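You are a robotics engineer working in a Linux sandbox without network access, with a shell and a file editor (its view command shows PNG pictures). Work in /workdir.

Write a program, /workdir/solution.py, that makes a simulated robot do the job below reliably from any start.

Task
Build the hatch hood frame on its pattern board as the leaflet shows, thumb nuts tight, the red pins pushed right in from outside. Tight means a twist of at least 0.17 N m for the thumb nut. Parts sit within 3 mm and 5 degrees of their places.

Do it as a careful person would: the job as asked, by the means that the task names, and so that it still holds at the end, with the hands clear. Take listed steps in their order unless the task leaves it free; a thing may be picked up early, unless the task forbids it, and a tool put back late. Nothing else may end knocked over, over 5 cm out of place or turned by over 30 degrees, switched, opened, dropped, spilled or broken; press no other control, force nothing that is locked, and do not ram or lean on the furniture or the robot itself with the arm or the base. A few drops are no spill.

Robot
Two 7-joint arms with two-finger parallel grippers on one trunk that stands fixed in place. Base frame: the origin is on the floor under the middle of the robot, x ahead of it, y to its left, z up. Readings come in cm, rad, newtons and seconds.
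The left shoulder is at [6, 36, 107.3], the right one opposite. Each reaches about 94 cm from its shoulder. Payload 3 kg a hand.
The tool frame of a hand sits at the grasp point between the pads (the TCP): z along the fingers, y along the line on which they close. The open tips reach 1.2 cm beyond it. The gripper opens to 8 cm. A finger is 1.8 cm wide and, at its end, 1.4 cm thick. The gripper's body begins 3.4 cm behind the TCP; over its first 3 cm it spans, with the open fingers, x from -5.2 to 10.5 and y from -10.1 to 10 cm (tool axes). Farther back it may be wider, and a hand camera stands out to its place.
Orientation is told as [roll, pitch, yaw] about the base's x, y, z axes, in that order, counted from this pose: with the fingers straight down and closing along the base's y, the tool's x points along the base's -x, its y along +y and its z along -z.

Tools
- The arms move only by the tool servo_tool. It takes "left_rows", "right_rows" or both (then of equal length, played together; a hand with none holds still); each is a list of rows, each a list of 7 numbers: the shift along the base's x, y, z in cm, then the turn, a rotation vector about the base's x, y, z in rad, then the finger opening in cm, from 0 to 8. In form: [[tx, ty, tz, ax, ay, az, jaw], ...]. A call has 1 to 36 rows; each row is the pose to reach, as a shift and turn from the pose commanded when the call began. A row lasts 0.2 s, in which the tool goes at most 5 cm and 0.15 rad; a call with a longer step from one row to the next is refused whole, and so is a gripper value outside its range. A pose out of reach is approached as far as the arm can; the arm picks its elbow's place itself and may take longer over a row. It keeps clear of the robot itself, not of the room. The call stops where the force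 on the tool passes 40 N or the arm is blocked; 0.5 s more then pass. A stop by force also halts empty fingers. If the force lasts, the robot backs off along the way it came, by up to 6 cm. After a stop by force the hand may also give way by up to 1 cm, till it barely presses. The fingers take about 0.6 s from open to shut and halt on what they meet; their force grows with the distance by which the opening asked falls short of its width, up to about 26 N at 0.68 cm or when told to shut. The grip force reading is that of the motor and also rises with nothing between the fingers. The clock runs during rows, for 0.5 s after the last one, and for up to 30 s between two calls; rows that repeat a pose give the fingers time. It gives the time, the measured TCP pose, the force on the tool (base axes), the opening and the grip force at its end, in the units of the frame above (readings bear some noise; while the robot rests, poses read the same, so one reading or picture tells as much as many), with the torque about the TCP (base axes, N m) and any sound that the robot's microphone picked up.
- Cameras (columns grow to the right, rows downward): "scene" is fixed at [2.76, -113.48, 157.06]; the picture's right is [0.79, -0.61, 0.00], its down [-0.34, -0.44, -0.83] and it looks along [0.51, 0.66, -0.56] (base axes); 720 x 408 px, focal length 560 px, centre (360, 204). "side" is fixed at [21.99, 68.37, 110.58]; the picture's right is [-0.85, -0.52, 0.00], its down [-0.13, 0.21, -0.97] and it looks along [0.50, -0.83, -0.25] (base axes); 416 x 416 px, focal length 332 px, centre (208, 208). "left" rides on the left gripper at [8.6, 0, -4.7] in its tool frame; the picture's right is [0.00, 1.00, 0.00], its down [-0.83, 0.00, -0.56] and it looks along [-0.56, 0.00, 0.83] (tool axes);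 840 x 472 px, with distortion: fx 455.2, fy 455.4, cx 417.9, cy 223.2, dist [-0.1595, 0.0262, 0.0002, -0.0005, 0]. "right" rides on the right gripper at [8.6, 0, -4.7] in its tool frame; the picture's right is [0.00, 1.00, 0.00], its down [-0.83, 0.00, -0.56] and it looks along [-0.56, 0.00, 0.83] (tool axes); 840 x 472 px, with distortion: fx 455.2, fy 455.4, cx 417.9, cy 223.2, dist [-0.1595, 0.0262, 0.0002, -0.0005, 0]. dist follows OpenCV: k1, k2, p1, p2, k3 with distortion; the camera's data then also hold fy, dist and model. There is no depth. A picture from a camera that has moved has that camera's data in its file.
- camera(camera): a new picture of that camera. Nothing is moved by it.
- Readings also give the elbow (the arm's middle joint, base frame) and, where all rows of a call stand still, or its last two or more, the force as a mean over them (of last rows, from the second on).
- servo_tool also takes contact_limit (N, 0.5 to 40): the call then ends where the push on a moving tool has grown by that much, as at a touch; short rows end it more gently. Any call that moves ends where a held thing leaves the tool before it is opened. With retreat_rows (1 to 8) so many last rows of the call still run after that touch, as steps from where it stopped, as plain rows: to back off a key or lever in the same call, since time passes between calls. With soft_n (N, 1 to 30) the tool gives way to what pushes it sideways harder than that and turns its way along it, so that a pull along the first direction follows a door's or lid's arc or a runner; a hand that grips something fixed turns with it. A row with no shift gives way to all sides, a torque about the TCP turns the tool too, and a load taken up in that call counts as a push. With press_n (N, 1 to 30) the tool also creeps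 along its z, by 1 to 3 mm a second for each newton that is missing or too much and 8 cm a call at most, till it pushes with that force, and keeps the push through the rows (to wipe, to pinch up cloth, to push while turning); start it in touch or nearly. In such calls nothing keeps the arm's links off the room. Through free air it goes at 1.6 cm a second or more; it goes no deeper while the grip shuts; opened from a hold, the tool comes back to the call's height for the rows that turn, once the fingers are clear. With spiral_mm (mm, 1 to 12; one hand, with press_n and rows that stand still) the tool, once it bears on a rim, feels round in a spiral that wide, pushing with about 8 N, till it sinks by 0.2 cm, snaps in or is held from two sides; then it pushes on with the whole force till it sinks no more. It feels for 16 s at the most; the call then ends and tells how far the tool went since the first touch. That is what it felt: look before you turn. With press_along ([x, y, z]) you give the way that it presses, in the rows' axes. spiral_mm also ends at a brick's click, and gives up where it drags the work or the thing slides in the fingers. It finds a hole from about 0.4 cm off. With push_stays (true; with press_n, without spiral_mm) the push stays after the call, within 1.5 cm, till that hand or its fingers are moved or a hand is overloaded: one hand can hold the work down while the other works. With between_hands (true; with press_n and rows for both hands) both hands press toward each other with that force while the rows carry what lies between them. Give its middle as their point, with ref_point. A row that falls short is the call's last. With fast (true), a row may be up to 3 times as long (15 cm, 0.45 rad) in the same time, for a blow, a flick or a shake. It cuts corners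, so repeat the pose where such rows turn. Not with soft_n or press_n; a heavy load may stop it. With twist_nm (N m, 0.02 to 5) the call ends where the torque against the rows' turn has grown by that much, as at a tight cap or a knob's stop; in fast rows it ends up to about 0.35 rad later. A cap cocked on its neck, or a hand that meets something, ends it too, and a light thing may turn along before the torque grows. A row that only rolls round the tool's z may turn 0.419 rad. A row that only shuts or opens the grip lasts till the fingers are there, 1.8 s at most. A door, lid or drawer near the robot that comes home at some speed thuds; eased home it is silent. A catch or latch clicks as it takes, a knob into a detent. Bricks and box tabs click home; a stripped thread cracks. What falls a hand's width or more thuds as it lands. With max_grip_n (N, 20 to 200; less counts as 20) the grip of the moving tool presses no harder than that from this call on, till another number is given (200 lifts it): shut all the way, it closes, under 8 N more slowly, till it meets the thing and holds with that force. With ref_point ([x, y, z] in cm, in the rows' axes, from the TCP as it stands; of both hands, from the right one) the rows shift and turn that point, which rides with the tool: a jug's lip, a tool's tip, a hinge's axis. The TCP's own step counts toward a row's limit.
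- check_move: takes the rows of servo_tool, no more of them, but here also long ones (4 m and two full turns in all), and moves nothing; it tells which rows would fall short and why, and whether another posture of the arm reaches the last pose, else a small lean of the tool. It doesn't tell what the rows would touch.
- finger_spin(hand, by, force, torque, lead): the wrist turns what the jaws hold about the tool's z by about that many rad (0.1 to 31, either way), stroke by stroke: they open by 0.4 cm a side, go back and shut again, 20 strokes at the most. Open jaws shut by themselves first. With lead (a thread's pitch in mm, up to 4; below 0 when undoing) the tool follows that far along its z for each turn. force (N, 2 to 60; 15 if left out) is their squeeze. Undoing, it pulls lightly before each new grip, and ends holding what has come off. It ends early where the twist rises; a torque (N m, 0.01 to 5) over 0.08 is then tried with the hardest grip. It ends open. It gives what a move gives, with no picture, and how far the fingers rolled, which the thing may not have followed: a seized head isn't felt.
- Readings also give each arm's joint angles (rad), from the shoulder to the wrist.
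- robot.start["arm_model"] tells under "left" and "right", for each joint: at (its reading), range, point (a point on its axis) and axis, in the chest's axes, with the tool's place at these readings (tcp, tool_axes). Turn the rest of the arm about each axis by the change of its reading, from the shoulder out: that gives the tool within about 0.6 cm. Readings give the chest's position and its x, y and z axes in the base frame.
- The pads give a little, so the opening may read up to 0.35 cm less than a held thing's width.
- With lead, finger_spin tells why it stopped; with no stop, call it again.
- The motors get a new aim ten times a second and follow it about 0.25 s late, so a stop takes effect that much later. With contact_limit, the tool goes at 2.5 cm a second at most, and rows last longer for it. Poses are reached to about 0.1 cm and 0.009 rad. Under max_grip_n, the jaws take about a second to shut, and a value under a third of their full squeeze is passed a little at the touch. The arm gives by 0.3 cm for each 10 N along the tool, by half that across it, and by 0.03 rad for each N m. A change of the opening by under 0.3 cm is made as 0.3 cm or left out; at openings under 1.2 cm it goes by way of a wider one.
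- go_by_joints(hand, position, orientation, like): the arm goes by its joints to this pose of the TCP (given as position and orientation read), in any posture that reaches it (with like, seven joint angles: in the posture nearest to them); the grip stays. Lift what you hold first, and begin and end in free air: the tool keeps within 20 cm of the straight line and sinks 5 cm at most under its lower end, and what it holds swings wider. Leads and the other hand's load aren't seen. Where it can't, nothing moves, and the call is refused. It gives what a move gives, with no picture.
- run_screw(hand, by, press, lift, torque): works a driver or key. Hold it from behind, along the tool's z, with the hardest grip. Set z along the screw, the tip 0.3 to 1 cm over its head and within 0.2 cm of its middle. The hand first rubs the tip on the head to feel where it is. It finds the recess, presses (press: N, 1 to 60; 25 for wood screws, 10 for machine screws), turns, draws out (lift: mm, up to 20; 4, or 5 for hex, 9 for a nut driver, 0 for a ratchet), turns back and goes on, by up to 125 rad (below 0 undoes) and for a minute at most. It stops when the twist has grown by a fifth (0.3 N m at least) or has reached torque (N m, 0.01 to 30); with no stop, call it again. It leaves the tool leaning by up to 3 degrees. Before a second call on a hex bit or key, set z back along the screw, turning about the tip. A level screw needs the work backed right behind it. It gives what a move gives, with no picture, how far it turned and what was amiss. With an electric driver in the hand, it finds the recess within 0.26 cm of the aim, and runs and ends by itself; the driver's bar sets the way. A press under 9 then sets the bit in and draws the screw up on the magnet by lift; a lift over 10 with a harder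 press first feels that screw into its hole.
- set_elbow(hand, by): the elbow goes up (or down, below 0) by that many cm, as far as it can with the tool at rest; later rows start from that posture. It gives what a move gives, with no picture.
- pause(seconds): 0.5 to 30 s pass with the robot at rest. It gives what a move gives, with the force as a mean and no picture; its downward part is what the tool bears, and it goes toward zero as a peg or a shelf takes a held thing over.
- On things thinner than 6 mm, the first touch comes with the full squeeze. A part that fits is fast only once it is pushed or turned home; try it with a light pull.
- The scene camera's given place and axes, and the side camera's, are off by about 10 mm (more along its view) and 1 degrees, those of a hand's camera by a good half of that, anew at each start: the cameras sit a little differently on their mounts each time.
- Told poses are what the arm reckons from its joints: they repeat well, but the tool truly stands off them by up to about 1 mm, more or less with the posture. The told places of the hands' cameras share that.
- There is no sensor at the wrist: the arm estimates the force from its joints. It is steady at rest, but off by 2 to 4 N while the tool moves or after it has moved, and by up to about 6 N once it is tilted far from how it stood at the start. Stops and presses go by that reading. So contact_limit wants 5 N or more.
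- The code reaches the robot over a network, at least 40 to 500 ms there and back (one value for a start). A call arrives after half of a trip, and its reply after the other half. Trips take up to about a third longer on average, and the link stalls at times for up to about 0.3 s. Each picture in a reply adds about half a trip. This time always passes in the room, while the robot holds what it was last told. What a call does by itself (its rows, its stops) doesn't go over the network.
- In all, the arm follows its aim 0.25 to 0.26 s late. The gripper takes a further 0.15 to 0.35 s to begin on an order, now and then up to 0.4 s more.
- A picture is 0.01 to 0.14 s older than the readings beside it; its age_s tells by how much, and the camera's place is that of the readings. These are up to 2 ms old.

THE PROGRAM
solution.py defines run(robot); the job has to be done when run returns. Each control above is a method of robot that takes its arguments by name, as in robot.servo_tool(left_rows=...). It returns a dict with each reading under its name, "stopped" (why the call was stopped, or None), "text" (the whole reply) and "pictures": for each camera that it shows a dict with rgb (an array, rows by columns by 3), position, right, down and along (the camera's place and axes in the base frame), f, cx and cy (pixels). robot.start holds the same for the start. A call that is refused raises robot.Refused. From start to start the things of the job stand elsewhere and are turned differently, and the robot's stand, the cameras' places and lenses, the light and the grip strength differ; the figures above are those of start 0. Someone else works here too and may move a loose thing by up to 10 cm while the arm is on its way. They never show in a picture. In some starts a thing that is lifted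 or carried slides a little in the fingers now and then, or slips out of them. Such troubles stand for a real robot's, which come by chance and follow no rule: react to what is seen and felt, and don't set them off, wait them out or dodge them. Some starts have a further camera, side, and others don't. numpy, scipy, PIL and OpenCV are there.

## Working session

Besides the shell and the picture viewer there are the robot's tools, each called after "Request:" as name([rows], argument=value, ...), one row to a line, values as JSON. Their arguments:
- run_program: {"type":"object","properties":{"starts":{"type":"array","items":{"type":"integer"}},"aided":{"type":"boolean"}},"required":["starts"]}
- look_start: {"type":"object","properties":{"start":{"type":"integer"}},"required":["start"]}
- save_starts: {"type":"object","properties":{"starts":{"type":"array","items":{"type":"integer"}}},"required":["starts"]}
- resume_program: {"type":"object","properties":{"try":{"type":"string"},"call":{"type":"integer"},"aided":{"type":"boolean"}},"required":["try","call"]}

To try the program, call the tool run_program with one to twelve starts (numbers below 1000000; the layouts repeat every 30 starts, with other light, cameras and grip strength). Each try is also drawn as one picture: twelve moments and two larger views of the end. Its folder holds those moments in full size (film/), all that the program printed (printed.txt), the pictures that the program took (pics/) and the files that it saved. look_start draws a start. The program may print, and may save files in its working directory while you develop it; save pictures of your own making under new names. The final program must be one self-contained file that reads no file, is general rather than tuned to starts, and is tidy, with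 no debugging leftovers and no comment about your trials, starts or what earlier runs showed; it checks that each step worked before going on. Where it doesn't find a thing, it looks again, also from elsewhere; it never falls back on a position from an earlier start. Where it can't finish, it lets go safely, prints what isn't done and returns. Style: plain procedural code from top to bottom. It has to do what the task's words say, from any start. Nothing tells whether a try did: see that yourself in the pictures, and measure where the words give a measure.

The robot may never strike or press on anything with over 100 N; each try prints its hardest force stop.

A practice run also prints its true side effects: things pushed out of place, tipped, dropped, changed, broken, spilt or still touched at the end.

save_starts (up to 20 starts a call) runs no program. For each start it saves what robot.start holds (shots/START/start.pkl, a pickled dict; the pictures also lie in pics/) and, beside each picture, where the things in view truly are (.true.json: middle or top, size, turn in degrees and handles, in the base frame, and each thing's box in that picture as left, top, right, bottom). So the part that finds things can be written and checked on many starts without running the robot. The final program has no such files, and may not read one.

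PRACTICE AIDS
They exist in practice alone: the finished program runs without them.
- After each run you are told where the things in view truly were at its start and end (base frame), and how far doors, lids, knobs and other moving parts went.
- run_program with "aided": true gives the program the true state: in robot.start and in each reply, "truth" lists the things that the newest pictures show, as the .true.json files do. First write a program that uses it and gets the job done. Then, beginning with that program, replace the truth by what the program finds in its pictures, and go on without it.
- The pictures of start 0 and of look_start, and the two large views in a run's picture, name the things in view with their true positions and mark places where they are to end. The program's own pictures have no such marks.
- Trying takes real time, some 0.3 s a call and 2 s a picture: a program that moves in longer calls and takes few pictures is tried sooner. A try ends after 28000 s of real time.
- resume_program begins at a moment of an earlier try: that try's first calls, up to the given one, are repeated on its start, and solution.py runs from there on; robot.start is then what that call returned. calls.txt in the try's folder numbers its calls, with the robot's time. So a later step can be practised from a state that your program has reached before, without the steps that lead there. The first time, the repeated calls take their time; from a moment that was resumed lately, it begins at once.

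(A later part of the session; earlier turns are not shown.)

```bash
cd /workdir; cat build.py; cat src/1_shapes* src/2_vision*
```

```text
import sys,glob,base64,re,pickle
src=''.join(open(f).read() for f in sorted(glob.glob('/workdir/src/[0-9]*.py')))
args=sys.argv[1:]
if args:
    state=[a for a in args if a.endswith('.pkl')]
    src=src.replace('def run(robot):','def real_run(robot):')+open('/workdir/devkit.py').read()+''.join(open(f).read() for f in args if f.endswith('.py'))
    if state:
        src+='_STATE=%r\n'%base64.b64encode(open(state[0],'rb').read()); print('resume at call',pickle.load(open(state[0],'rb'))[3:])
else:
    src=re.sub(r'(?m)^ *(note|save_state|show_truth)\(.*\n','',src)
open('/workdir/solution.py','w').write(src)
compile(src,'solution.py','exec'); print(len(src.splitlines()),'lines')
"""Builds the hatch hood frame: pads, deck mounts, thumb nuts, bows, pins and battens.

Parts are found and measured by fitting their edges in the pictures of the hand cameras.
Lengths are in cm, angles in rad, and poses are 4 x 4 matrices in the base frame.
"""
import itertools

import cv2
import numpy as np
from numpy import pi
from numpy.linalg import inv, norm
from scipy.optimize import least_squares
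from scipy.spatial import KDTree
from scipy.spatial.transform import Rotation

X, Y, Z = np.eye(3)
HANDS = ("right", "left")
OTHER = {"right": "left", "left": "right"}


# ---------------------------------------------------------------- poses

def unit(v):
    return v / np.sqrt((v * v).sum(-1, keepdims=True) + 1e-18)


def cross(a, b):
    """As np.cross, but quicker."""
    a, b = np.asarray(a).T, np.asarray(b).T
    return np.array([a[1] * b[2] - a[2] * b[1], a[2] * b[0] - a[0] * b[2], a[0] * b[1] - a[1] * b[0]]).T


def rigid(shift=(0, 0, 0), turn=(0, 0, 0)):
    pose = np.eye(4)
    pose[:3, :3] = cv2.Rodrigues(np.array(turn, float))[0]
    pose[:3, 3] = shift
    return pose


def flat(x, y, z, yaw=0.0):
    return rigid((x, y, z), (0, 0, yaw))


def frame(origin, z_axis, y_hint=None):
    """The pose at origin with this z axis and its y axis nearest to the hint."""
    z = unit(np.array(z_axis, float))
    if y_hint is None:
        y_hint = Y if abs(z[1]) < 0.9 else X
    x = unit(cross(y_hint, z))
    pose = np.eye(4)
    pose[:3] = np.array([x, cross(z, x), z, origin]).T
    return pose


def shifted(pose, shift):
    return rigid(shift) @ pose


def turned(pose, turn, about):
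    return rigid(about) @ rigid(turn=turn) @ rigid(-np.asarray(about)) @ pose


def transform(pose, points):
    return np.asarray(points, float) @ pose[:3, :3].T + pose[:3, 3]


def turn_between(start, end):
    return Rotation.from_matrix(end[:3, :3] @ start[:3, :3].T).as_rotvec()


def between_poses(a, b, share):
    return shifted(turned(a, share * turn_between(a, b), a[:3, 3]), share * (b[:3, 3] - a[:3, 3]))


def distance(a, b):
    return norm(a[:3, 3] - b[:3, 3])


def tilt_of(pose):
    return np.arccos(np.clip(pose[2, 2], -1, 1))


def yaw_of(pose):
    return np.arctan2(pose[1, 0], pose[0, 0])


def wrap(angle):
    return (angle + pi) % (2 * pi) - pi


# ---------------------------------------------------------------- shapes
# A shape holds edge samples (point, tangent, the normals of both faces, and a signed radius
# where the edge is the contour of a rod) and solids (pose, half sizes, round or not).

def shape(edges=(), solids=()):
    return {"edges": np.vstack([np.zeros((0, 13)), *edges]), "solids": list(solids)}


def join(*shapes):
    return shape([s["edges"] for s in shapes], [solid for s in shapes for solid in s["solids"]])


def placed(pose, body):
    edges = body["edges"].copy()
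    edges[:, :12] = (edges[:, :12].reshape(-1, 3) @ pose[:3, :3].T).reshape(-1, 12)
    edges[:, :3] += pose[:3, 3]
    return shape([edges], [(pose @ at, half, is_round) for at, half, is_round in body["solids"]])


def segment(a, b, face, other_face, radius=0.0):
    a, b = np.array(a, float), np.array(b, float)
    length = norm(b - a)
    count = int(max(1, min(length / 0.14, 12), length / 0.4))
    points = a + np.outer((np.arange(count) + 0.5) / count, b - a)
    return np.c_[points, np.tile(np.r_[unit(b - a), face, other_face, radius], (count, 1))]


def circle(centre, axis, radius, walled=False):
    at = frame(centre, axis)
    angles = np.linspace(0, 2 * pi, int(max(24, 30 * radius)), endpoint=False)
    radial = np.outer(np.cos(angles), at[:3, 0]) + np.outer(np.sin(angles), at[:3, 1])
    face = np.tile(at[:3, 2], (len(angles), 1))
    return np.c_[at[:3, 3] + radius * radial, cross(face, radial), face,
                 radial if walled else face, 0 * angles]


def prism_edges(corners, z0, z1):
    corners = np.array(corners, float)
    following = np.roll(corners, -1, axis=0)
    sides = unit(cross(np.c_[following - corners, np.zeros(len(corners))], Z))
    edges = []
    for k, (a, b) in enumerate(zip(corners, following)):
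        edges += [segment([*a, z0], [*a, z1], sides[k - 1], sides[k]),
                  segment([*a, z1], [*b, z1], sides[k], Z),
                  segment([*a, z0], [*b, z0], sides[k], -Z)]
    return edges


def box_solid(xs, ys, zs):
    low, high = np.sort([xs, ys, zs], axis=1).T
    return rigid((low + high) / 2), (high - low) / 2, False


def rod_solid(a, b, radius):
    a, b = np.array(a, float), np.array(b, float)
    return frame((a + b) / 2, b - a), np.array([radius, radius, norm(b - a) / 2]), True


def box(xs, ys, zs):
    (x0, x1), (y0, y1) = sorted(xs), sorted(ys)
    return shape(prism_edges([(x0, y0), (x1, y0), (x1, y1), (x0, y1)], *zs), [box_solid(xs, ys, zs)])


def rod(a, b, radius, caps=(False, True)):
    axis = np.subtract(b, a)
    edges = [segment(a, b, Z, Z, side * radius) for side in (1, -1)]
    edges += [circle(end, side * axis, radius, walled=True)
              for end, side, shown in zip((a, b), (-1, 1), caps) if shown]
    return shape(edges, [rod_solid(a, b, radius)])


def hole(centre, axis, radius):
    return shape([circle(centre, axis, radius)])


def surface_points(body, step=0.45):
    """Points all over the solids of a shape, to keep the arms away from."""
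    clouds = []
    for at, half, is_round in body["solids"]:
        spacing = max(step, np.sort(half)[1] / 16)
        grid = np.stack(np.meshgrid(*[np.linspace(-1, 1, int(2 * h / spacing) + 2) for h in half]), -1)
        grid = grid[np.abs(grid).max(-1) == 1]
        if is_round:
            grid[:, :2] = unit(grid[:, :2]) * np.abs(grid[:, :2]).max(1, keepdims=True)
        clouds.append(transform(at, grid * half))
    return np.vstack(clouds)


# ---------------------------------------------------------------- the kit

SIGNS = (1, -1)
CORNERS = list(itertools.product(SIGNS, SIGNS))
BOARD_THICKNESS, PAD_THICKNESS, PLATE_THICKNESS = 1.2, 1.2, 0.5
STUD_X, STUD_Y, STUD_HEIGHT = 5.8, 13.0, 3.0
FORK_OFFSET, FORK_HALF_WIDTH, FORK_SPACING, PIN_HEIGHT = 5.2, 0.94, 26.04, 2.2
BOW_HEIGHT, PEG_SPACING = 15.0, 5.5
NUT_HEIGHT, PIN_LENGTH, PIN_RADIUS = 2.0, 2.38, 0.74


def board_shape():
    pieces = [box((-13.5, 13.5), (-17, 17), (-BOARD_THICKNESS, 0))]
    for grow in (-0.06, 0.06):
        line = [(sx * 8.19 + (1.48 + grow) * np.cos(a), sy * 7.98 + (1.48 + grow) * np.sin(a), 0)
                for k, (sx, sy) in enumerate([(1, 1), (-1, 1), (-1, -1), (1, -1)])
                for a in np.linspace(k * pi / 2, (k + 1) * pi / 2, 5)]
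        pieces.append(shape([segment(line[k - 1], line[k], Z, Z) for k in range(len(line))]))
    for sx, sy in CORNERS:
        x, y = sx * STUD_X, sy * STUD_Y
        pieces += [hole((sx * 12.2, sy * 9.0, 0.02), Z, 0.39), rod((x, y, 0), (x, y, STUD_HEIGHT), 0.26)]
    return join(*pieces)


def pad_shape():
    top = PAD_THICKNESS
    return join(box((-13.2, 13.2), (-1.8, 1.8), (0, top)),
                *[hole((s * STUD_X, 0, z), face, 0.345) for s in SIGNS for z, face in ((top, Z), (0, -Z))],
                *[rod((s * 8.3, 0, top), (s * 8.3, 0, 1.9), 0.25) for s in SIGNS])


def mount_shape():
    """The origin lies under the stud hole, and x points to the fork."""
    top, fork = PLATE_THICKNESS, FORK_OFFSET
    pieces = [box((-1.4, 6.8), (-1.4, 1.4), (0, top))]
    pieces += [hole((x, 0, z), face, 0.345) for x in (0, 2.5) for z, face in ((top, Z), (0, -Z))]
    for s in SIGNS:
        pieces += [box((fork - 1.36, fork + 1.36), (s * 0.47, s * FORK_HALF_WIDTH), (top, 3.28)),
                   box((fork + s * 1.06, fork + s * 1.36), (-0.47, 0.47), (top, 1.6)),
                   hole((fork, s * FORK_HALF_WIDTH, PIN_HEIGHT), s * Y, 0.36),
                   hole((fork, s * 0.47, PIN_HEIGHT), -s * Y, 0.36)]
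    return join(*pieces)


def nut_shape():
    collar, bore = 0.65, NUT_HEIGHT - 0.1
    knob = rod((0, 0, collar), (0, 0, NUT_HEIGHT), 1.17, caps=(True, True))
    return join(shape([knob["edges"]], [rod_solid((0, 0, collar), (0, 0, bore), 1.17)]),
                rod((0, 0, 0), (0, 0, collar), 0.755, caps=(True, False)),
                hole((0, 0, NUT_HEIGHT), Z, 0.42), hole((0, 0, bore), Z, 0.32), hole((0, 0, 0), -Z, 0.34))


def bow_shape():
    """The origin lies midway between the feet, and y runs from foot to foot."""
    bend, top = 5.0, BOW_HEIGHT
    pieces = [rod((0, bend - STUD_Y, top), (0, STUD_Y - bend, top), 1.09, caps=(False, False))]
    for s in SIGNS:
        y = s * STUD_Y
        arc = [(0, y - s * bend * (1 - np.cos(a)), top - bend * (1 - np.sin(a))) for a in np.linspace(0, pi / 2, 11)]
        line = [(0, y, 6.4)] + arc
        pieces += [rod(a, b, 1.09, caps=(False, False)) for a, b in zip(line, line[1:])]
        pieces += [rod((0, y, 3.85), (0, y, 6.35), 1.39), box((-1, 1), (y - 0.4, y + 0.4), (0, 3.2)),
                   hole((0, y + 0.4, 1.7), Y, 0.36), hole((0, y - 0.4, 1.7), -Y, 0.36)]
    pieces += [rod((0, k * PEG_SPACING, top + 1.1), (0, k * PEG_SPACING, top + 2.55), 0.27) for k in (-1, 0, 1)]
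    return join(*pieces)


def pin_shape():
    """The origin lies on the face of the collar, and x points to the tip."""
    octagon = [(0.8 * np.cos(a), 0.8 * np.sin(a)) for a in np.arange(0.5, 8) * pi / 4]
    along_x = frame((0, 0, 0), X, Z)
    pieces = [rod((0, 0, 0), (PIN_LENGTH, 0, 0), 0.3, caps=(False, False)), hole((PIN_LENGTH + 0.05, 0, 0), X, 0.13),
              rod((-1.0, 0, 0), (-0.31, 0, 0), 0.545, caps=(False, False))]
    for back, front in ((-0.31, 0.0), (-2.55, -1.0)):
        solid = rod_solid((0, 0, back), (0, 0, front), PIN_RADIUS - 0.02)
        pieces.append(placed(along_x, shape(prism_edges(octagon, back, front), [solid])))
    return join(*pieces)


def batten_shape():
    return join(box((-12.8, 12.8), (-1, 1), (0, 1.05)), *[hole((s * 11, 0, 1.05), Z, 0.395) for s in SIGNS])


def rack_shape():
    pieces = [box((-15.0, 15.0), (-5.66, 5.66), (0, 0.8))]
    for sx, sy in CORNERS:
        xs, ys, zs = sx * np.array([11.9, 12.45, 13.55, 14.1]), sy * np.array([1.89, 2.45, 4.75, 5.31]), (0.8, 2.6)
        walls = [box_solid(*sides, zs) for k in (0, 2) for sides in ((xs[k:k + 2], ys[::3]), (xs[::3], ys[k:k + 2]))]
        pieces += [shape([box(xs[::3], ys[::3], zs)["edges"]], walls), hole((sx * 6.0, sy * 4.46, 0.82), Z, 0.39)]
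    return join(*pieces)


def weight_shape():
    """The red weight, which is no part of the job."""
    return join(rod((0, 0, 0), (0, 0, 1.4), 3.7, caps=(True, True)), rod((0, 0, 1.4), (0, 0, 3.8), 1.1), rod((0, 0, 3.8), (0, 0, 5.4), 1.5))


def leaflet_shape():
    """The leaning leaflet, from its lower edge."""
    return placed(rigid(turn=0.53 * Y), box((0, 0.6), (-21.2, 21.2), (0, 31.5)))


SHAPES = {"board": board_shape(), "pad": pad_shape(), "mount": mount_shape(), "nut": nut_shape(),
          "bow": bow_shape(), "pin": pin_shape(), "batten": batten_shape(), "rack": rack_shape(), "weight": weight_shape(),
          "leaflet": leaflet_shape(), "unseen": join(*[box((-20, 20), (s * 28, s * 55), (0, 19)) for s in SIGNS])}
CLOUDS = {kind: surface_points(body) for kind, body in SHAPES.items()}
MIDDLES = {kind: cloud.mean(0) for kind, cloud in CLOUDS.items()}
RADII = {kind: norm(cloud - MIDDLES[kind], axis=1).max() for kind, cloud in CLOUDS.items()}


def solids_of(kind, pose):
    return [(pose @ at, half, is_round) for at, half, is_round in SHAPES[kind]["solids"]]


def middle_of(kind, pose):
    return transform(pose, MIDDLES[kind])


# ---------------------------------------------------------------- edges in pictures
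# A view holds a picture, its lens, the camera's pose ("eye"), the solids of the robot that may
# hide things ("arms"), and perhaps a mask of the pixels that are to be heeded ("open").

def make_view(picture):
    axes = Rotation.from_matrix(np.column_stack([picture[k] for k in ("right", "down", "along")]))
    told = rigid(picture["position"], axes.as_rotvec())
    return {"image": picture["rgb"], "told": told, "eye": told, "arms": [], "open": None,
            "focal": np.array([picture["f"], picture.get("fy", picture["f"])]),
            "centre": np.array([picture["cx"], picture["cy"]]),
            "dist": np.array(picture.get("dist", np.zeros(5)), float)}


def smoothed(view):
    return cv2.GaussianBlur(view["image"].astype(np.float32), (0, 0), 0.7)


def project(view, points):
    """Pixels of points that are given in the camera's frame."""
    depth = np.maximum(points[..., 2], 0.5)
    x, y = np.clip(points[..., 0] / depth, -3, 3), np.clip(points[..., 1] / depth, -3, 3)
    k1, k2, p1, p2, k3 = view["dist"]
    r = x * x + y * y
    gain = 1 + r * (k1 + r * (k2 + r * k3))
    bent = np.stack([x * gain + 2 * p1 * x * y + p2 * (r + 2 * x * x),
                     y * gain + 2 * p2 * x * y + p1 * (r + 2 * y * y)], -1)
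    return bent * view["focal"] + view["centre"]


def in_picture(view, points, border=4):
    pixels = project(view, points)
    size = np.array(view["image"].shape[1::-1])
    return (points[..., 2] > 1) & (pixels > border).all(-1) & (pixels < size - border).all(-1)


def sample(image, pixels):
    pixels = pixels.astype(np.float32)
    return cv2.remap(image, pixels[..., 0], pixels[..., 1], cv2.INTER_CUBIC, borderMode=cv2.BORDER_REPLICATE)


def heeded(view, pixels):
    return 1.0 if view["open"] is None else sample(view["open"], pixels)


def hidden(points, eye, solids, grow):
    """Which points have one of the solids between them and the eye."""
    result = np.zeros(len(points), bool)
    if not solids or not len(points):
        return result
    sight = unit(points - eye)
    for at, half, is_round in solids:
        middle = at[:3, 3] - eye
        near = np.flatnonzero(~result & (middle @ middle - (sight @ middle) ** 2 < (norm(half) + 0.3) ** 2))
        if not len(near):
            continue
        start = (points[near] - at[:3, 3]) @ at[:3, :3]
        way = (eye - points[near]) @ at[:3, :3] + 1e-9
        limits = np.array([(s * (half + grow) - start) / way for s in SIGNS])
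        enter, leave = limits.min(0).max(1), limits.max(0).min(1)
        if is_round:
            a, b = (way[:, :2] ** 2).sum(1), (start[:, :2] * way[:, :2]).sum(1)
            root = np.sqrt(np.maximum(b * b - a * ((start[:, :2] ** 2).sum(1) - (half[0] + grow) ** 2), 0))
            enter, leave = np.maximum(enter, (-b - root) / a), np.minimum(leave, (-b + root) / a)
        result[near] = np.maximum(enter, 0.03 / norm(way, axis=1) * (grow > 0)) < np.minimum(leave, 1)
    return result


def outline(body, eye):
    """Points and tangents of the edges that a shape shows to an eye in its own frame."""
    edges = body["edges"]
    points, tangents, radius = edges[:, :3].copy(), edges[:, 3:6], edges[:, 12:]
    sight = eye - points
    facing = ((sight * edges[:, 6:9]).sum(1) > 0) | ((sight * edges[:, 9:12]).sum(1) > 0) | (radius[:, 0] != 0)
    across = sight - tangents * (sight * tangents).sum(1, keepdims=True)
    ratio = np.minimum(np.abs(radius) / np.maximum(norm(across, axis=1, keepdims=True), 1e-6), 1)
    points += np.abs(radius) * ratio * unit(across) + radius * np.sqrt(1 - ratio ** 2) * cross(tangents, unit(across))
    facing &= norm(across, axis=1) > 0.15 * norm(sight, axis=1)
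    points, tangents = points[facing], tangents[facing]
    free = ~hidden(points, eye, body["solids"], -0.03)
    return points[free], tangents[free]


def visible_edges(view, body, pose, blockers):
    """The outline of a shape, in its own frame, without what the picture misses or other things hide."""
    to_camera = inv(view["eye"]) @ pose
    points, tangents = outline(body, inv(to_camera)[:3, 3])
    seen = transform(to_camera, points)
    keep = np.flatnonzero(in_picture(view, seen) & (heeded(view, project(view, seen)[None]) > 0.5) if len(seen) else [])
    world, eye = transform(pose, points[keep]), view["eye"][:3, 3]
    keep = keep[~(hidden(world, eye, view["arms"], 0.08) | hidden(world, eye, blockers, -0.08))]
    keep = keep[np.linspace(0, len(keep) - 1, min(len(keep), 700)).astype(int)]
    return points[keep], tangents[keep]


def edge_candidates(view, points, tangents, reach):
    """Across each expected edge: the normal in the picture, and the offset and strength of the edges there."""
    pixels = project(view, points)
    along = unit(project(view, points + 0.01 * tangents) - pixels)
    normal = along[:, ::-1] * (-1, 1)
    steps = np.arange(-reach - 1, reach + 2.0)
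    line = pixels[:, None] + steps[:, None] * normal[:, None]
    image = smoothed(view)
    gradients = (cv2.Scharr(image, -1, dx, 1 - dx, scale=1 / 96) for dx in (1, 0))
    gx, gy = (sum(sample(g, line + k * along[:, None]) for k in (-1.5, 0, 1.5)) for g in gradients)
    across, lengthwise = (((gx * d[:, :1, None] + gy * d[:, 1:, None]) ** 2).mean(2) for d in (normal, along))
    strength = np.maximum(across - 3 * lengthwise, 0) / (across + lengthwise + 9) * heeded(view, line)
    before, here, after = (np.log(across[:, k:k + len(steps) - 2] + 1e-3) for k in range(3))
    peak = (here >= before) & (here > after)
    offsets = steps[1:-1] + peak * 0.5 * (before - after) / np.minimum(before - 2 * here + after, -1e-6)
    return normal, offsets, strength[:, 1:-1] * peak


def settle(x, jacobian, offsets, strength, widths):
    """Draws the parameters to the nearest edges, ever more narrowly. Returns them and each point's match."""
    rows = np.arange(len(offsets))
    for width in widths:
        misses = offsets - (jacobian @ x)[:, None]
        weights = strength / (1 + (misses / width) ** 2) ** 2
        best = weights.argmax(1)
        weighted = jacobian.T * weights[rows, best] / (2.0 + width ** 2)
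        x = np.linalg.solve(weighted @ jacobian + np.eye(len(x)), weighted @ offsets[rows, best])
    return x, (strength * np.exp(-0.5 * ((offsets - (jacobian @ x)[:, None]) / 1.1) ** 2)).max(1)


def promising_starts(jacobian, offsets, strength, reach):
    """Among random parameters, a few distinct ones that put the outline near many edges."""
    trials = np.random.default_rng(0).normal(size=(2500, jacobian.shape[1]))
    nearness = cv2.GaussianBlur(cv2.dilate(strength.astype(np.float32), np.ones((1, 1 + 2 * (reach // 12 + 1)))), (5, 1), 0)
    nearness = np.pad(nearness, ((0, 0), (1, 1)))
    rows = np.arange(0, len(offsets), 1 + len(offsets) // 500)
    shifts = trials @ jacobian[rows].T + offsets[rows, reach]
    columns = np.clip(np.rint(shifts - 2 * offsets[rows, reach]).astype(int) + reach + 1, 0, 2 * reach + 2)
    starts = []
    for k in np.argsort(-nearness[rows, columns].sum(1))[:80]:
        if len(starts) < 8 and all(np.abs(shifts[k] - shifts[j]).mean() > 0.08 * reach for j in starts):
            starts.append(k)
    return list(trials[starts])


def fit(body, views, place, spread, blockers=()):
    """Finds the parameters that lay a shape's outline on the edges in the views.

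    place(parameters) gives the shape's pose as each view has it; the parameters are expected
    within about spread of zero. Also returns the share of the outline that met an edge, and
    the number of outline points in sight.
    """
    spread = np.array(spread, float)
    x, match = np.zeros(len(spread)), np.zeros(0)
    for stage in range(3):
        def to_cameras(at):
            return [inv(view["eye"]) @ pose for view, pose in zip(views, place(at * spread))]

        poses, nudged = to_cameras(x), [to_cameras(x + 0.01 * e) for e in np.eye(len(x))]
        seen = []
        for k, view in enumerate(views):
            points, tangents = visible_edges(view, body, view["eye"] @ poses[k], blockers)
            if len(points) >= 5:
                here = transform(poses[k], points)
                flow = [project(view, transform(other[k], points)) - project(view, here) for other in nudged]
                seen.append((view, here, tangents @ poses[k][:3, :3].T, np.stack(flow, -1) / 0.01))
        if not seen:
            return x * spread, 0.0, 0
        typical = np.median(np.concatenate([norm(flow, axis=(1, 2)) for *_, flow in seen]))
        reach = int(np.clip(2.2 * typical, 5, (60, 9, 5)[stage]))
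        found = [edge_candidates(view, points, tangents, reach) for view, points, tangents, _ in seen]
        jacobian = np.vstack([np.einsum("ni,nik->nk", f[0], s[3]) for f, s in zip(found, seen)])
        offsets, strength = (np.vstack([f[k] for f in found]) for k in (1, 2))
        offsets += (jacobian @ x)[:, None]
        fine = [2.0, 1.5, 1.2, 1.0, 1.0]
        results = [settle(x, jacobian, offsets, strength, fine)]
        if stage < 2:
            results.append(settle(x, jacobian, offsets, strength, [*np.geomspace(reach, 2.5, 7), *fine]))
        if stage == 0 and reach > 5:
            results += [settle(start, jacobian, offsets, strength, [2 + reach / 10, 2.5, *fine])
                        for start in promising_starts(jacobian, offsets, strength, reach)]
        x, match = max(results, key=lambda r: r[1].sum() - 0.3 * r[0] @ r[0])
    return x * spread, float(match.mean()), len(match)


def fit_pose(body, views, guess, spread, blockers=(), axes=np.eye(4)):
    """Refines a pose by shifts along, and turns about, axes that are given in the shape's own frame."""
    free = np.flatnonzero(spread)

    def pose_for(values):
        change = np.zeros(6)
        change[free] = values
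        return guess @ axes @ rigid(change[:3], change[3:]) @ inv(axes)

    values, quality, count = fit(body, views, lambda v: [pose_for(v)] * len(views), np.array(spread)[free], blockers)
    return pose_for(values), quality, count


# ---------------------------------------------------------------- searching the bench

def edge_map(views, area, height, scale):
    """The edges that the views agree on at one height, seen from above, by their doubled angle."""
    xs, ys = (np.arange(low + 1.5 / scale, high, 4 / scale) for low, high in area)
    grid = np.stack(np.meshgrid(xs, ys, [height], indexing="ij"), -1)[:, :, 0]
    total = np.zeros((4 * len(xs), 4 * len(ys), 3), np.float32)
    for view in views:
        points = transform(inv(view["eye"]), grid)
        usable = in_picture(view, points)
        usable[usable] = ~hidden(grid[usable], view["eye"][:3, 3], view["arms"], 0.3)
        j, i, columns, rows = cv2.boundingRect(usable.astype(np.uint8))
        if min(columns, rows) > 2:
            coarse = np.dstack([project(view, points), usable * np.minimum(1, (40 / norm(points, axis=2)) ** 3)])
            fine = cv2.resize(coarse[i:i + rows, j:j + columns].astype(np.float32), None, fx=4, fy=4)
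            weight = cv2.erode(fine[..., 2], np.ones((5, 5)), borderValue=0) * heeded(view, fine[..., :2])
            image = sample(smoothed(view), fine[..., :2])
            gx, gy = (cv2.Scharr(image, -1, dx, 1 - dx, scale=1 / 32) for dx in (0, 1))
            xx, yy, xy = (cv2.transform(a * b, np.ones((1, 3)) / 3) for a, b in ((gx, gx), (gy, gy), (gx, gy)))
            scaled = weight / (xx + yy + 60)
            total[4 * i:4 * (i + rows), 4 * j:4 * (j + columns)] += np.dstack([(xx - yy) * scaled, 2 * xy * scaled, weight])
    return total[..., :2] / np.maximum(total[..., 2:], 0.5)


def search(body, views, area, base, yaws, count, scale=7):
    """The likeliest poses of a shape that rests at height base, with their scores."""
    points, tangents = outline(body, 1000 * Z)
    levels = np.round(points[:, 2], 1)
    common = [z for z in np.unique(levels) if np.mean(levels == z) > 0.15]
    maps = {z: edge_map(views, area, base + z, scale) for z in common}
    half = int(norm(points[:, :2], axis=1).max() * scale) + 2
    best, which = -np.inf, 0
    for number, yaw in enumerate(yaws):
        score = 0
        for z in common:
            cells = np.rint(transform(flat(0, 0, 0, yaw), points[levels == z])[:, :2] * scale).astype(int) + half
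            doubled = 2 * (np.arctan2(tangents[levels == z, 1], tangents[levels == z, 0]) + yaw + pi / 2)
            for k, wave in enumerate((np.cos, np.sin)):
                kernel = np.zeros((2 * half + 1, 2 * half + 1), np.float32)
                np.add.at(kernel, tuple(cells.T), wave(doubled))
                score = score + cv2.filter2D(maps[z][..., k], -1, kernel, borderType=cv2.BORDER_CONSTANT)
        score /= np.isin(levels, common).sum()
        best, which = np.maximum(best, score), np.where(score > best, number, which)
    found = []
    for _ in range(count):
        i, j = np.unravel_index(best.argmax(), best.shape)
        found.append((flat(area[0][0] + i / scale, area[1][0] + j / scale, base, yaws[which[i, j]]), float(best[i, j])))
        cv2.circle(best, (int(j), int(i)), int(1.2 * scale), -1, -1)
    return found


def edge_volume(views, area, heights, scale):
    """For each of eight directions, from 0 to 4, how clear an edge the views show at or next to each height and place."""
    doubled = np.arange(8) * pi / 4
    layers = []
    for height in heights:
        strength = edge_map(views, area, height, scale) @ np.float32([np.cos(doubled), np.sin(doubled)])
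        layers.append(cv2.dilate(np.clip(6 * strength, 0, 4).astype(np.uint8), np.ones((3, 3)))[::2, ::2])
    return np.ascontiguousarray(np.transpose(layers, (3, 0, 1, 2)))


def search_tilted(body, views, area, levels, tilts, yaws, scale):
    """For each tilt, the likeliest poses of a shape whose lowest point lies between two levels, with their scores."""
    cell, rise, cloud = 2 / scale, 2.8 / scale, surface_points(body)
    middle = cloud.mean(0)
    rim = int(norm(cloud - middle, axis=1).max() / cell) + 2
    tallest = max(np.ptp(cloud @ tilt[2, :3]) for tilt in tilts)
    volume = edge_volume(views, area, np.arange(levels[0], levels[1] + tallest + 3 * rise, rise), scale)
    size = (int((levels[1] - levels[0]) / rise) + 1, *volume.shape[2:])
    volume = np.pad(volume, ((0, 0), (0, 0), (rim, rim), (rim, rim)))
    found = []
    for tilt in tilts:
        lying = shifted(tilt, -transform(tilt, middle) * (1, 1, 0) - transform(tilt, cloud)[:, 2].min() * Z)
        points, tangents = outline(body, 1000 * lying[2, :3])
        chosen = np.linspace(0, len(points) - 1, 60).astype(int)
        points, tangents = transform(lying, points[chosen]), tangents[chosen] @ lying[:3, :3].T
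        for sector in np.array_split(yaws, 4):
            scores = np.zeros((len(sector), *size), np.uint8)
            for yaw, score in zip(sector, scores):
                cells = np.rint(transform(flat(0, 0, 0, yaw), points) / (cell, cell, rise)).astype(int) + (rim, rim, 0)
                directions = np.rint((np.arctan2(tangents[:, 1], tangents[:, 0]) + yaw + pi / 2) * 8 / pi).astype(int) % 8
                for direction, (i, j, k) in zip(directions.tolist(), cells.clip(0).tolist()):
                    score += volume[direction, k:k + size[0], i:i + size[1], j:j + size[2]]
            best = scores.max((0, 1))
            for _ in range(2):
                i, j = np.unravel_index(best.argmax(), best.shape)
                number, k = np.unravel_index(scores[..., i, j].argmax(), scores.shape[:2])
                at = flat(area[0][0] + i * cell, area[1][0] + j * cell, levels[0] + k * rise, sector[number])
                found.append((int(best[i, j]), at @ lying))
                cv2.circle(best, (int(j), int(i)), int(2.5 / cell), 0, -1)
    return found
```

```bash
cd /workdir; cp -r src tmp/src_034; cat src/3_arms* src/4_moves*
```

```text
# ---------------------------------------------------------------- the arms

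MIRRORED = {"right": 1, "left": -1}
SHOULDERS = {"right": np.array([6.0, -36.0, 107.3]), "left": np.array([6.0, 36.0, 107.3])}
UPPER_ARM, FOREARM, FOREARM_KINK, WRIST_BACK, WRIST_OFFSET = 32.66, 39.28, 0.212, 20.7, 8.8
LONGEST_SPAN = 71.4
ROLL_MIDDLE, ROLL_RANGE = {"right": 0.785, "left": -0.785}, 2.86
FINGERS_DOWN = rigid(turn=pi * Y)
CAMERA = frame((8.6, 0, -4.75), (-0.5624, 0, 0.8269)) @ flat(0, 0, 0, pi / 2)
CAMERA_SOLIDS = [rod_solid((2.8, 0, -9.3), (8.6, 0, -6.9), 0.7), (CAMERA @ rigid(-1.05 * Z), np.array([1.5, 1.45, 1.15]), False)]
HAND_SOLIDS = {hand: [box_solid((-2.2, 2.2), (-10.1, 10.1), (-6.5, -3.4)), box_solid((-3.2, 3.2), (-10.2, 10.2), (-10.8, -6.5)),
                      box_solid((-5.2, -2.2), (-1.7, 1.7), (-8.1, -4.5)), box_solid((-1, 1), (0, 13 * side), (-11.3, -9.5)),
                      box_solid((-2.5, 2.5), (0, -8.8 * side), (-15.5, -10.8)), rod_solid((0, 0, -10.8), (0, 0, -16), 4.5)]
               for hand, side in MIRRORED.items()}


def hand_pose(position, yaw=0.0, lean=(0, 0, 0)):
    """A hand that points down with this yaw, and is then leaned by a turn about a level axis."""
    return rigid(position, lean) @ flat(0, 0, 0, yaw) @ FINGERS_DOWN


def posture(hand, pose):
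    """How the arm stands with its forearm untwisted: elbow, wrist frame, span of the arm, roll of the hand, bend of the wrist."""
    shoulder, fingers = SHOULDERS[hand], pose[:3, 2]
    to_flange = pose[:3, 3] - WRIST_BACK * fingers - shoulder
    out = unit(to_flange - fingers * (to_flange @ fingers))
    wrist = shoulder + to_flange - WRIST_OFFSET * out
    span, line = norm(wrist - shoulder), unit(wrist - shoulder)
    along = max(-UPPER_ARM, min((span ** 2 + UPPER_ARM ** 2 - FOREARM ** 2) / (2 * span), UPPER_ARM))
    elbow = shoulder + along * line - np.sqrt(UPPER_ARM ** 2 - along ** 2) * unit(fingers - line * (fingers @ line))
    roll = ROLL_MIDDLE[hand] + wrap(np.arctan2(-out @ pose[:3, 1], -out @ pose[:3, 0]) - ROLL_MIDDLE[hand])
    bend = np.arctan2((wrist - elbow) @ out, (wrist - elbow) @ fingers) - FOREARM_KINK
    return elbow, frame(wrist, fingers, cross(out, fingers)), span, roll, bend


def reachable(hand, pose, spare=0.0):
    _, wrist, span, roll, bend = posture(hand, pose)
    return (26 < span < LONGEST_SPAN - spare and abs(roll - ROLL_MIDDLE[hand]) < ROLL_RANGE - 0.2 - 0.2 * spare
            and bend > -0.3 and abs(wrist[2, 1]) < 0.88 - 0.1 * spare and wrist[2, 0] > -0.9 and pose[2, 2] < -0.35)


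def crampedness(hand, pose):
    """Grows to 1 as the upper arm comes upright, where its joints are apt to spin."""
    return np.clip((15 - norm((posture(hand, pose)[0] - SHOULDERS[hand])[:2])) / 6, 0, 1)


def grown(solids, by):
    return [(at, half + by, is_round) for at, half, is_round in solids]


def finger_solids(opening):
    return [box_solid((-width, width), (s * opening / 2, s * (opening / 2 + thickness)), zs) for s in SIGNS
            for width, thickness, zs in ((0.9, 1.4, (-0.5, 1.2)), (1.0, 2.0, (-1.8, -0.5)), (1.05, 2.6, (-3.4, -1.8)))]


def arm_solids(hand, pose):
    """The solids from the gripper's body up to the elbow."""
    elbow, wrist, *_ = posture(hand, pose)
    centre, side, back = wrist[:3, 3], MIRRORED[hand] * wrist[:3, 1], unit(elbow - wrist[:3, 3])
    housing = box_solid((-13.2, 0), (-4.6, 4.6), (-8.2, 5.1))
    return [(pose @ at, half, is_round) for at, half, is_round in HAND_SOLIDS[hand] + CAMERA_SOLIDS] + [
        (wrist @ housing[0], *housing[1:]), rod_solid(centre - 5.6 * side, centre + 12.5 * side, 5.4),
        rod_solid(centre + 8.5 * side, centre + 5 * side + 20 * back, 4.2), rod_solid(centre + 14 * back, elbow, 6.5)]


def gap(solids, points, limit=3.0):
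    """The least distance from the points to the solids, if under the limit; below zero for a point inside."""
    centres = np.array([at[:3, 3] for at, _, _ in solids])
    radii = np.array([norm(half) for _, half, _ in solids]) + limit
    if len(points):
        points = points[cv2.inRange(points[None], (centres - radii[:, None]).min(0), (centres + radii[:, None]).max(0))[0] > 0]
    near = (points ** 2).sum(1) - 2 * centres @ points.T < (radii ** 2 - (centres ** 2).sum(1))[:, None]
    for (at, half, is_round), mask in zip(solids, near):
        if mask.any():
            local = np.abs((points[mask] - at[:3, 3]) @ at[:3, :3])
            if is_round:
                local[:, 0], local[:, 1] = np.hypot(local[:, 0], local[:, 1]), -9
            beyond = local - half
            limit = min(limit, (norm(np.maximum(beyond, 0), axis=1) + np.minimum(beyond.max(1), 0)).min())
    return limit


def lowest(solids):
    return min(at[2, 3] - (np.hypot(*at[2, :2]) * half[0] + abs(at[2, 2]) * half[2] if is_round else np.abs(at[2, :3]) @ half)
               for at, half, is_round in solids)


def yaw_and_lean(hand, pose):
    """The arguments of hand_pose for this pose, with the yaw counted within the range of the wrist."""
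    axis = cross(-Z, pose[:3, 2])
    lean = unit(axis) * np.arctan2(norm(axis), -pose[2, 2])
    yaw = yaw_of(rigid(turn=-lean) @ pose @ FINGERS_DOWN)
    x, y, _ = pose[:3, 3] - SHOULDERS[hand]
    expected = np.arctan2(y, x) + posture(hand, pose)[3]
    return expected + wrap(yaw - expected), lean


def between(hand, start, end, step, turn):
    """Poses from start, which is left out, to end, at most step and turn apart."""
    (yaw0, lean0), (yaw1, lean1) = yaw_and_lean(hand, start), yaw_and_lean(hand, end)
    count = int(max(distance(start, end) / step, (abs(yaw1 - yaw0) + norm(lean1 - lean0)) / turn)) + 1
    return [hand_pose(start[:3, 3] + t * (end[:3, 3] - start[:3, 3]), yaw0 + t * (yaw1 - yaw0), lean0 + t * (lean1 - lean0))
            for t in np.arange(1, count + 1) / count]


# ---------------------------------------------------------------- moving

rig = {}  # the robot, its latest readings, and for each hand its pose, its opening, its load and its camera's true place


class Trouble(Exception):
    """A step did not work."""


def reading(hand, name):
    return np.array(rig["readings"][f"{hand}_{name}"], float)


def read_pose(hand):
    turn = Rotation.from_euler("xyz", reading(hand, "orientation")).as_rotvec()
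    return rigid(reading(hand, "position"), turn) @ FINGERS_DOWN


def tool(hand):
    return rig["pose"][hand]


def command(name, **arguments):
    try:
        reply = getattr(rig["robot"], name)(**arguments)
    except rig["robot"].Refused as refusal:
        raise Trouble(f"the robot refused a move ({refusal})") from refusal
    rig["readings"].update(reply)
    return reply


def catch_up(hand):
    """Takes the measured pose for the commanded one if they have drifted apart, as they do when the hand gives way at a stop."""
    if distance(read_pose(hand), tool(hand)) > 0.25:
        rig["pose"][hand] = read_pose(hand)


def play(hand, poses, **options):
    """Runs the hand through the poses, a row for each. Returns whether it was stopped.

    Rows count from the pose last commanded, which is the measured one only after a stop.
    """
    for k in range(0, len(poses), 36):
        start, batch = tool(hand), poses[k:k + 36]
        rows = [[*(pose[:3, 3] - start[:3, 3]), *turn_between(start, pose), rig["opening"][hand]] for pose in batch]
        reply = command("servo_tool", **{f"{hand}_rows": np.round(rows, 4).tolist()}, **options)
        if reply["stopped"] or "out of reach" in reply["text"]:
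            rig["pose"][hand] = read_pose(hand)
            return True
        rig["pose"][hand] = batch[-1]
    return False


def move(hand, *targets, step=3.0, turn=0.12, **options):
    """Straight moves from target to target."""
    poses = [tool(hand)]
    for target in targets:
        if not np.allclose(poses[-1], target):
            poses += between(hand, poses[-1], target, step, turn)
    return play(hand, poses[1:] + poses[-1:], **options)


def set_fingers(hand, opening, **options):
    rig["opening"][hand] = opening
    play(hand, [tool(hand)] * 3, **options)
    return float(reading(hand, "finger_gap"))


# ---------------------------------------------------------------- keeping clear

things = []  # what stands on the bench: kind, pose, and whether it has been built in
bench = {}  # the height of the top, and the board


def robot_solids(hand, pose, opening):
    return [(pose @ at, half, is_round) for at, half, is_round in finger_solids(opening)] + arm_solids(hand, pose)


def clouds(left_out=None):
    """Points on all things but one."""
    return np.vstack([transform(thing["pose"], CLOUDS[thing["kind"]]) for thing in things if thing is not left_out])


def round_arm(hand, pose, opening, loaded):
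    """Points well round an arm, also where it will lower its load."""
    return np.vstack([surface_points(shape(solids=grown(robot_solids(hand, shifted(pose, -down * Z), opening), 4.0)), 2.5)
                      for down in ((0, 4) if loaded else (0,))])


def obstacles(hand, left_out=None):
    other = OTHER[hand]
    return np.vstack([clouds(left_out), round_arm(other, tool(other), rig["opening"][other], rig["held"][other])])


def room(hand, pose, opening, points, load=()):
    """The room that is left round the arm, beyond a margin that grows from the fingers to the elbow."""
    solids = robot_solids(hand, pose, opening)
    groups = [(solids[:6], 0.05), (solids[6:-4], 0.35), (solids[-4:], 1.3)]
    if load:
        groups.append(([(pose @ at, half, is_round) for at, half, is_round in load], 0.0))
    return min(min(gap(group, points), lowest(group) - bench["top"]) - margin for group, margin in groups)


def within_reach(hand, pose):
    """The pose, drawn toward the shoulder as far as the arm needs."""
    inward = unit((SHOULDERS[hand] - pose[:3, 3]) * (1, 1, 0))
    return shifted(pose, inward * 1.2 * max(0.0, posture(hand, pose)[2] - LONGEST_SPAN + 0.5))


def route(hand, start, goal, opening, points, load=(), fussy=True, low=False):
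    """The corners of a free way from start to goal, or None.

    If fussy, it is the best one for length and room. If low, it keeps near the bench, so that a dropped load won't roll far.
    """
    ends = [(pose, room(hand, pose, opening, points, load)) for pose in (start, goal)]
    known = {}

    def tightness(pose):
        key = pose.round(3).tobytes()
        if key not in known:
            left = room(hand, pose, opening, points, load) if reachable(hand, pose, -0.6) else -np.inf
            needed = min(0.3, *(min(there, 0.2) - 0.2 + 0.03 * distance(pose, end) for end, there in ends))
            height, safe_height = pose[2, 3] - bench["top"], min(8.0, *(0.5 * distance(pose, end) for end, _ in ends))
            cost = max(0.0, 1.2 - left) ** 2 + 0.02 * (2 * height if low else max(0.0, safe_height - height))
            known[key] = np.inf if left < needed else cost + 0.05 * crampedness(hand, pose)
        return known[key]

    def cost_of(way, limit):
        cost = 0.04 * sum(map(distance, way, way[1:]))
        for a, b in zip(way, way[1:]):
            for pose in between(hand, a, b, 1.5, 0.12) if cost < limit and not np.allclose(a, b) else ():
                cost += tightness(pose) if cost < limit else 0
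        return cost

    def at_height(pose, height):
        return within_reach(hand, shifted(pose, (height - pose[2, 3]) * Z))

    def exits(pose):
        sideways = [shifted(pose, 7 * side) for side in (-X, X, -Y, Y)]
        return [pose, *sorted(sideways, key=lambda out: cost_of([pose, out, at_height(out, out[2, 3] + 12)], np.inf))[:2]]

    ways, (bottom, top) = [[start, goal]], sorted((start[2, 3], goal[2, 3]))
    for first, last, lift in itertools.product(exits(start), exits(goal), (0, 1.5, 3, 5, 7.5, 11, 15, 19, 24)):
        if top + lift < bench["top"] + 42:
            ways.append([start, first, at_height(first, top + lift), at_height(last, top + lift), last, goal])
    line = between(hand, start, goal, 1.5, 0.12)
    for share, lift in itertools.product((0.2, 0.35, 0.5, 0.65, 0.8), (0, 1.3, 2.5) if low else ()):
        foot = at_height(line[int(share * len(line))], bottom + lift)
        ways += [[start, at_height(start, bottom + lift), foot, *steep, goal] for steep in ([], [at_height(foot, top)])]
    least, best = np.inf, None
    for way in sorted(ways, key=lambda way: sum(map(distance, way, way[1:]))):
        cost = cost_of(way, least)
        if cost < least:
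            least, best = cost - 0.2 if fussy else 0, way[1:]
    return best


def follow_route(hand, goal):
    catch_up(hand)
    held = rig["held"][hand]
    load = solids_of(held["kind"], held["in_hand"]) if held else ()
    opening = float(reading(hand, "finger_gap")) if held else rig["opening"][hand]
    corners = route(hand, tool(hand), goal, opening, obstacles(hand, held), load, low=bool(held) and held["kind"] == "nut")
    if corners is None:
        raise Trouble(f"there is no free way for the {hand} hand")
    if move(hand, *corners, step=2.0 if held else 3.5) or distance(read_pose(hand), goal) > 1:
        raise Trouble(f"the {hand} hand was stopped on its way")


def travel(hand, goal):
    """Takes the hand, with what it holds, to the goal by a free way.

    The clearances are reckoned with the elbow up and the upper arm not spun round, so both are put right if they have drifted.
    """
    follow_route(hand, goal)
    if abs(reading(hand, "joint angles")[0]) > 1.7:
        follow_route(hand, hand_pose((48, 1.4 * SHOULDERS[hand][1], bench["top"] + 38)))
        command("go_by_joints", hand=hand, like=[0, 0, 0, 2, 0, 1.1, 0],
                **{name: reading(hand, name).tolist() for name in ("position", "orientation")})
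        rig["pose"][hand] = read_pose(hand)
        follow_route(hand, goal)
    if norm(reading(hand, "elbow") - posture(hand, goal)[0]) > 7:
        command("set_elbow", hand=hand, by=30)


def parking_pose(hand):
    return hand_pose((60, 1.6 * SHOULDERS[hand][1], bench["top"] + 25))


def park(hand):
    if distance(tool(hand), parking_pose(hand)) > 1:
        travel(hand, parking_pose(hand))
```

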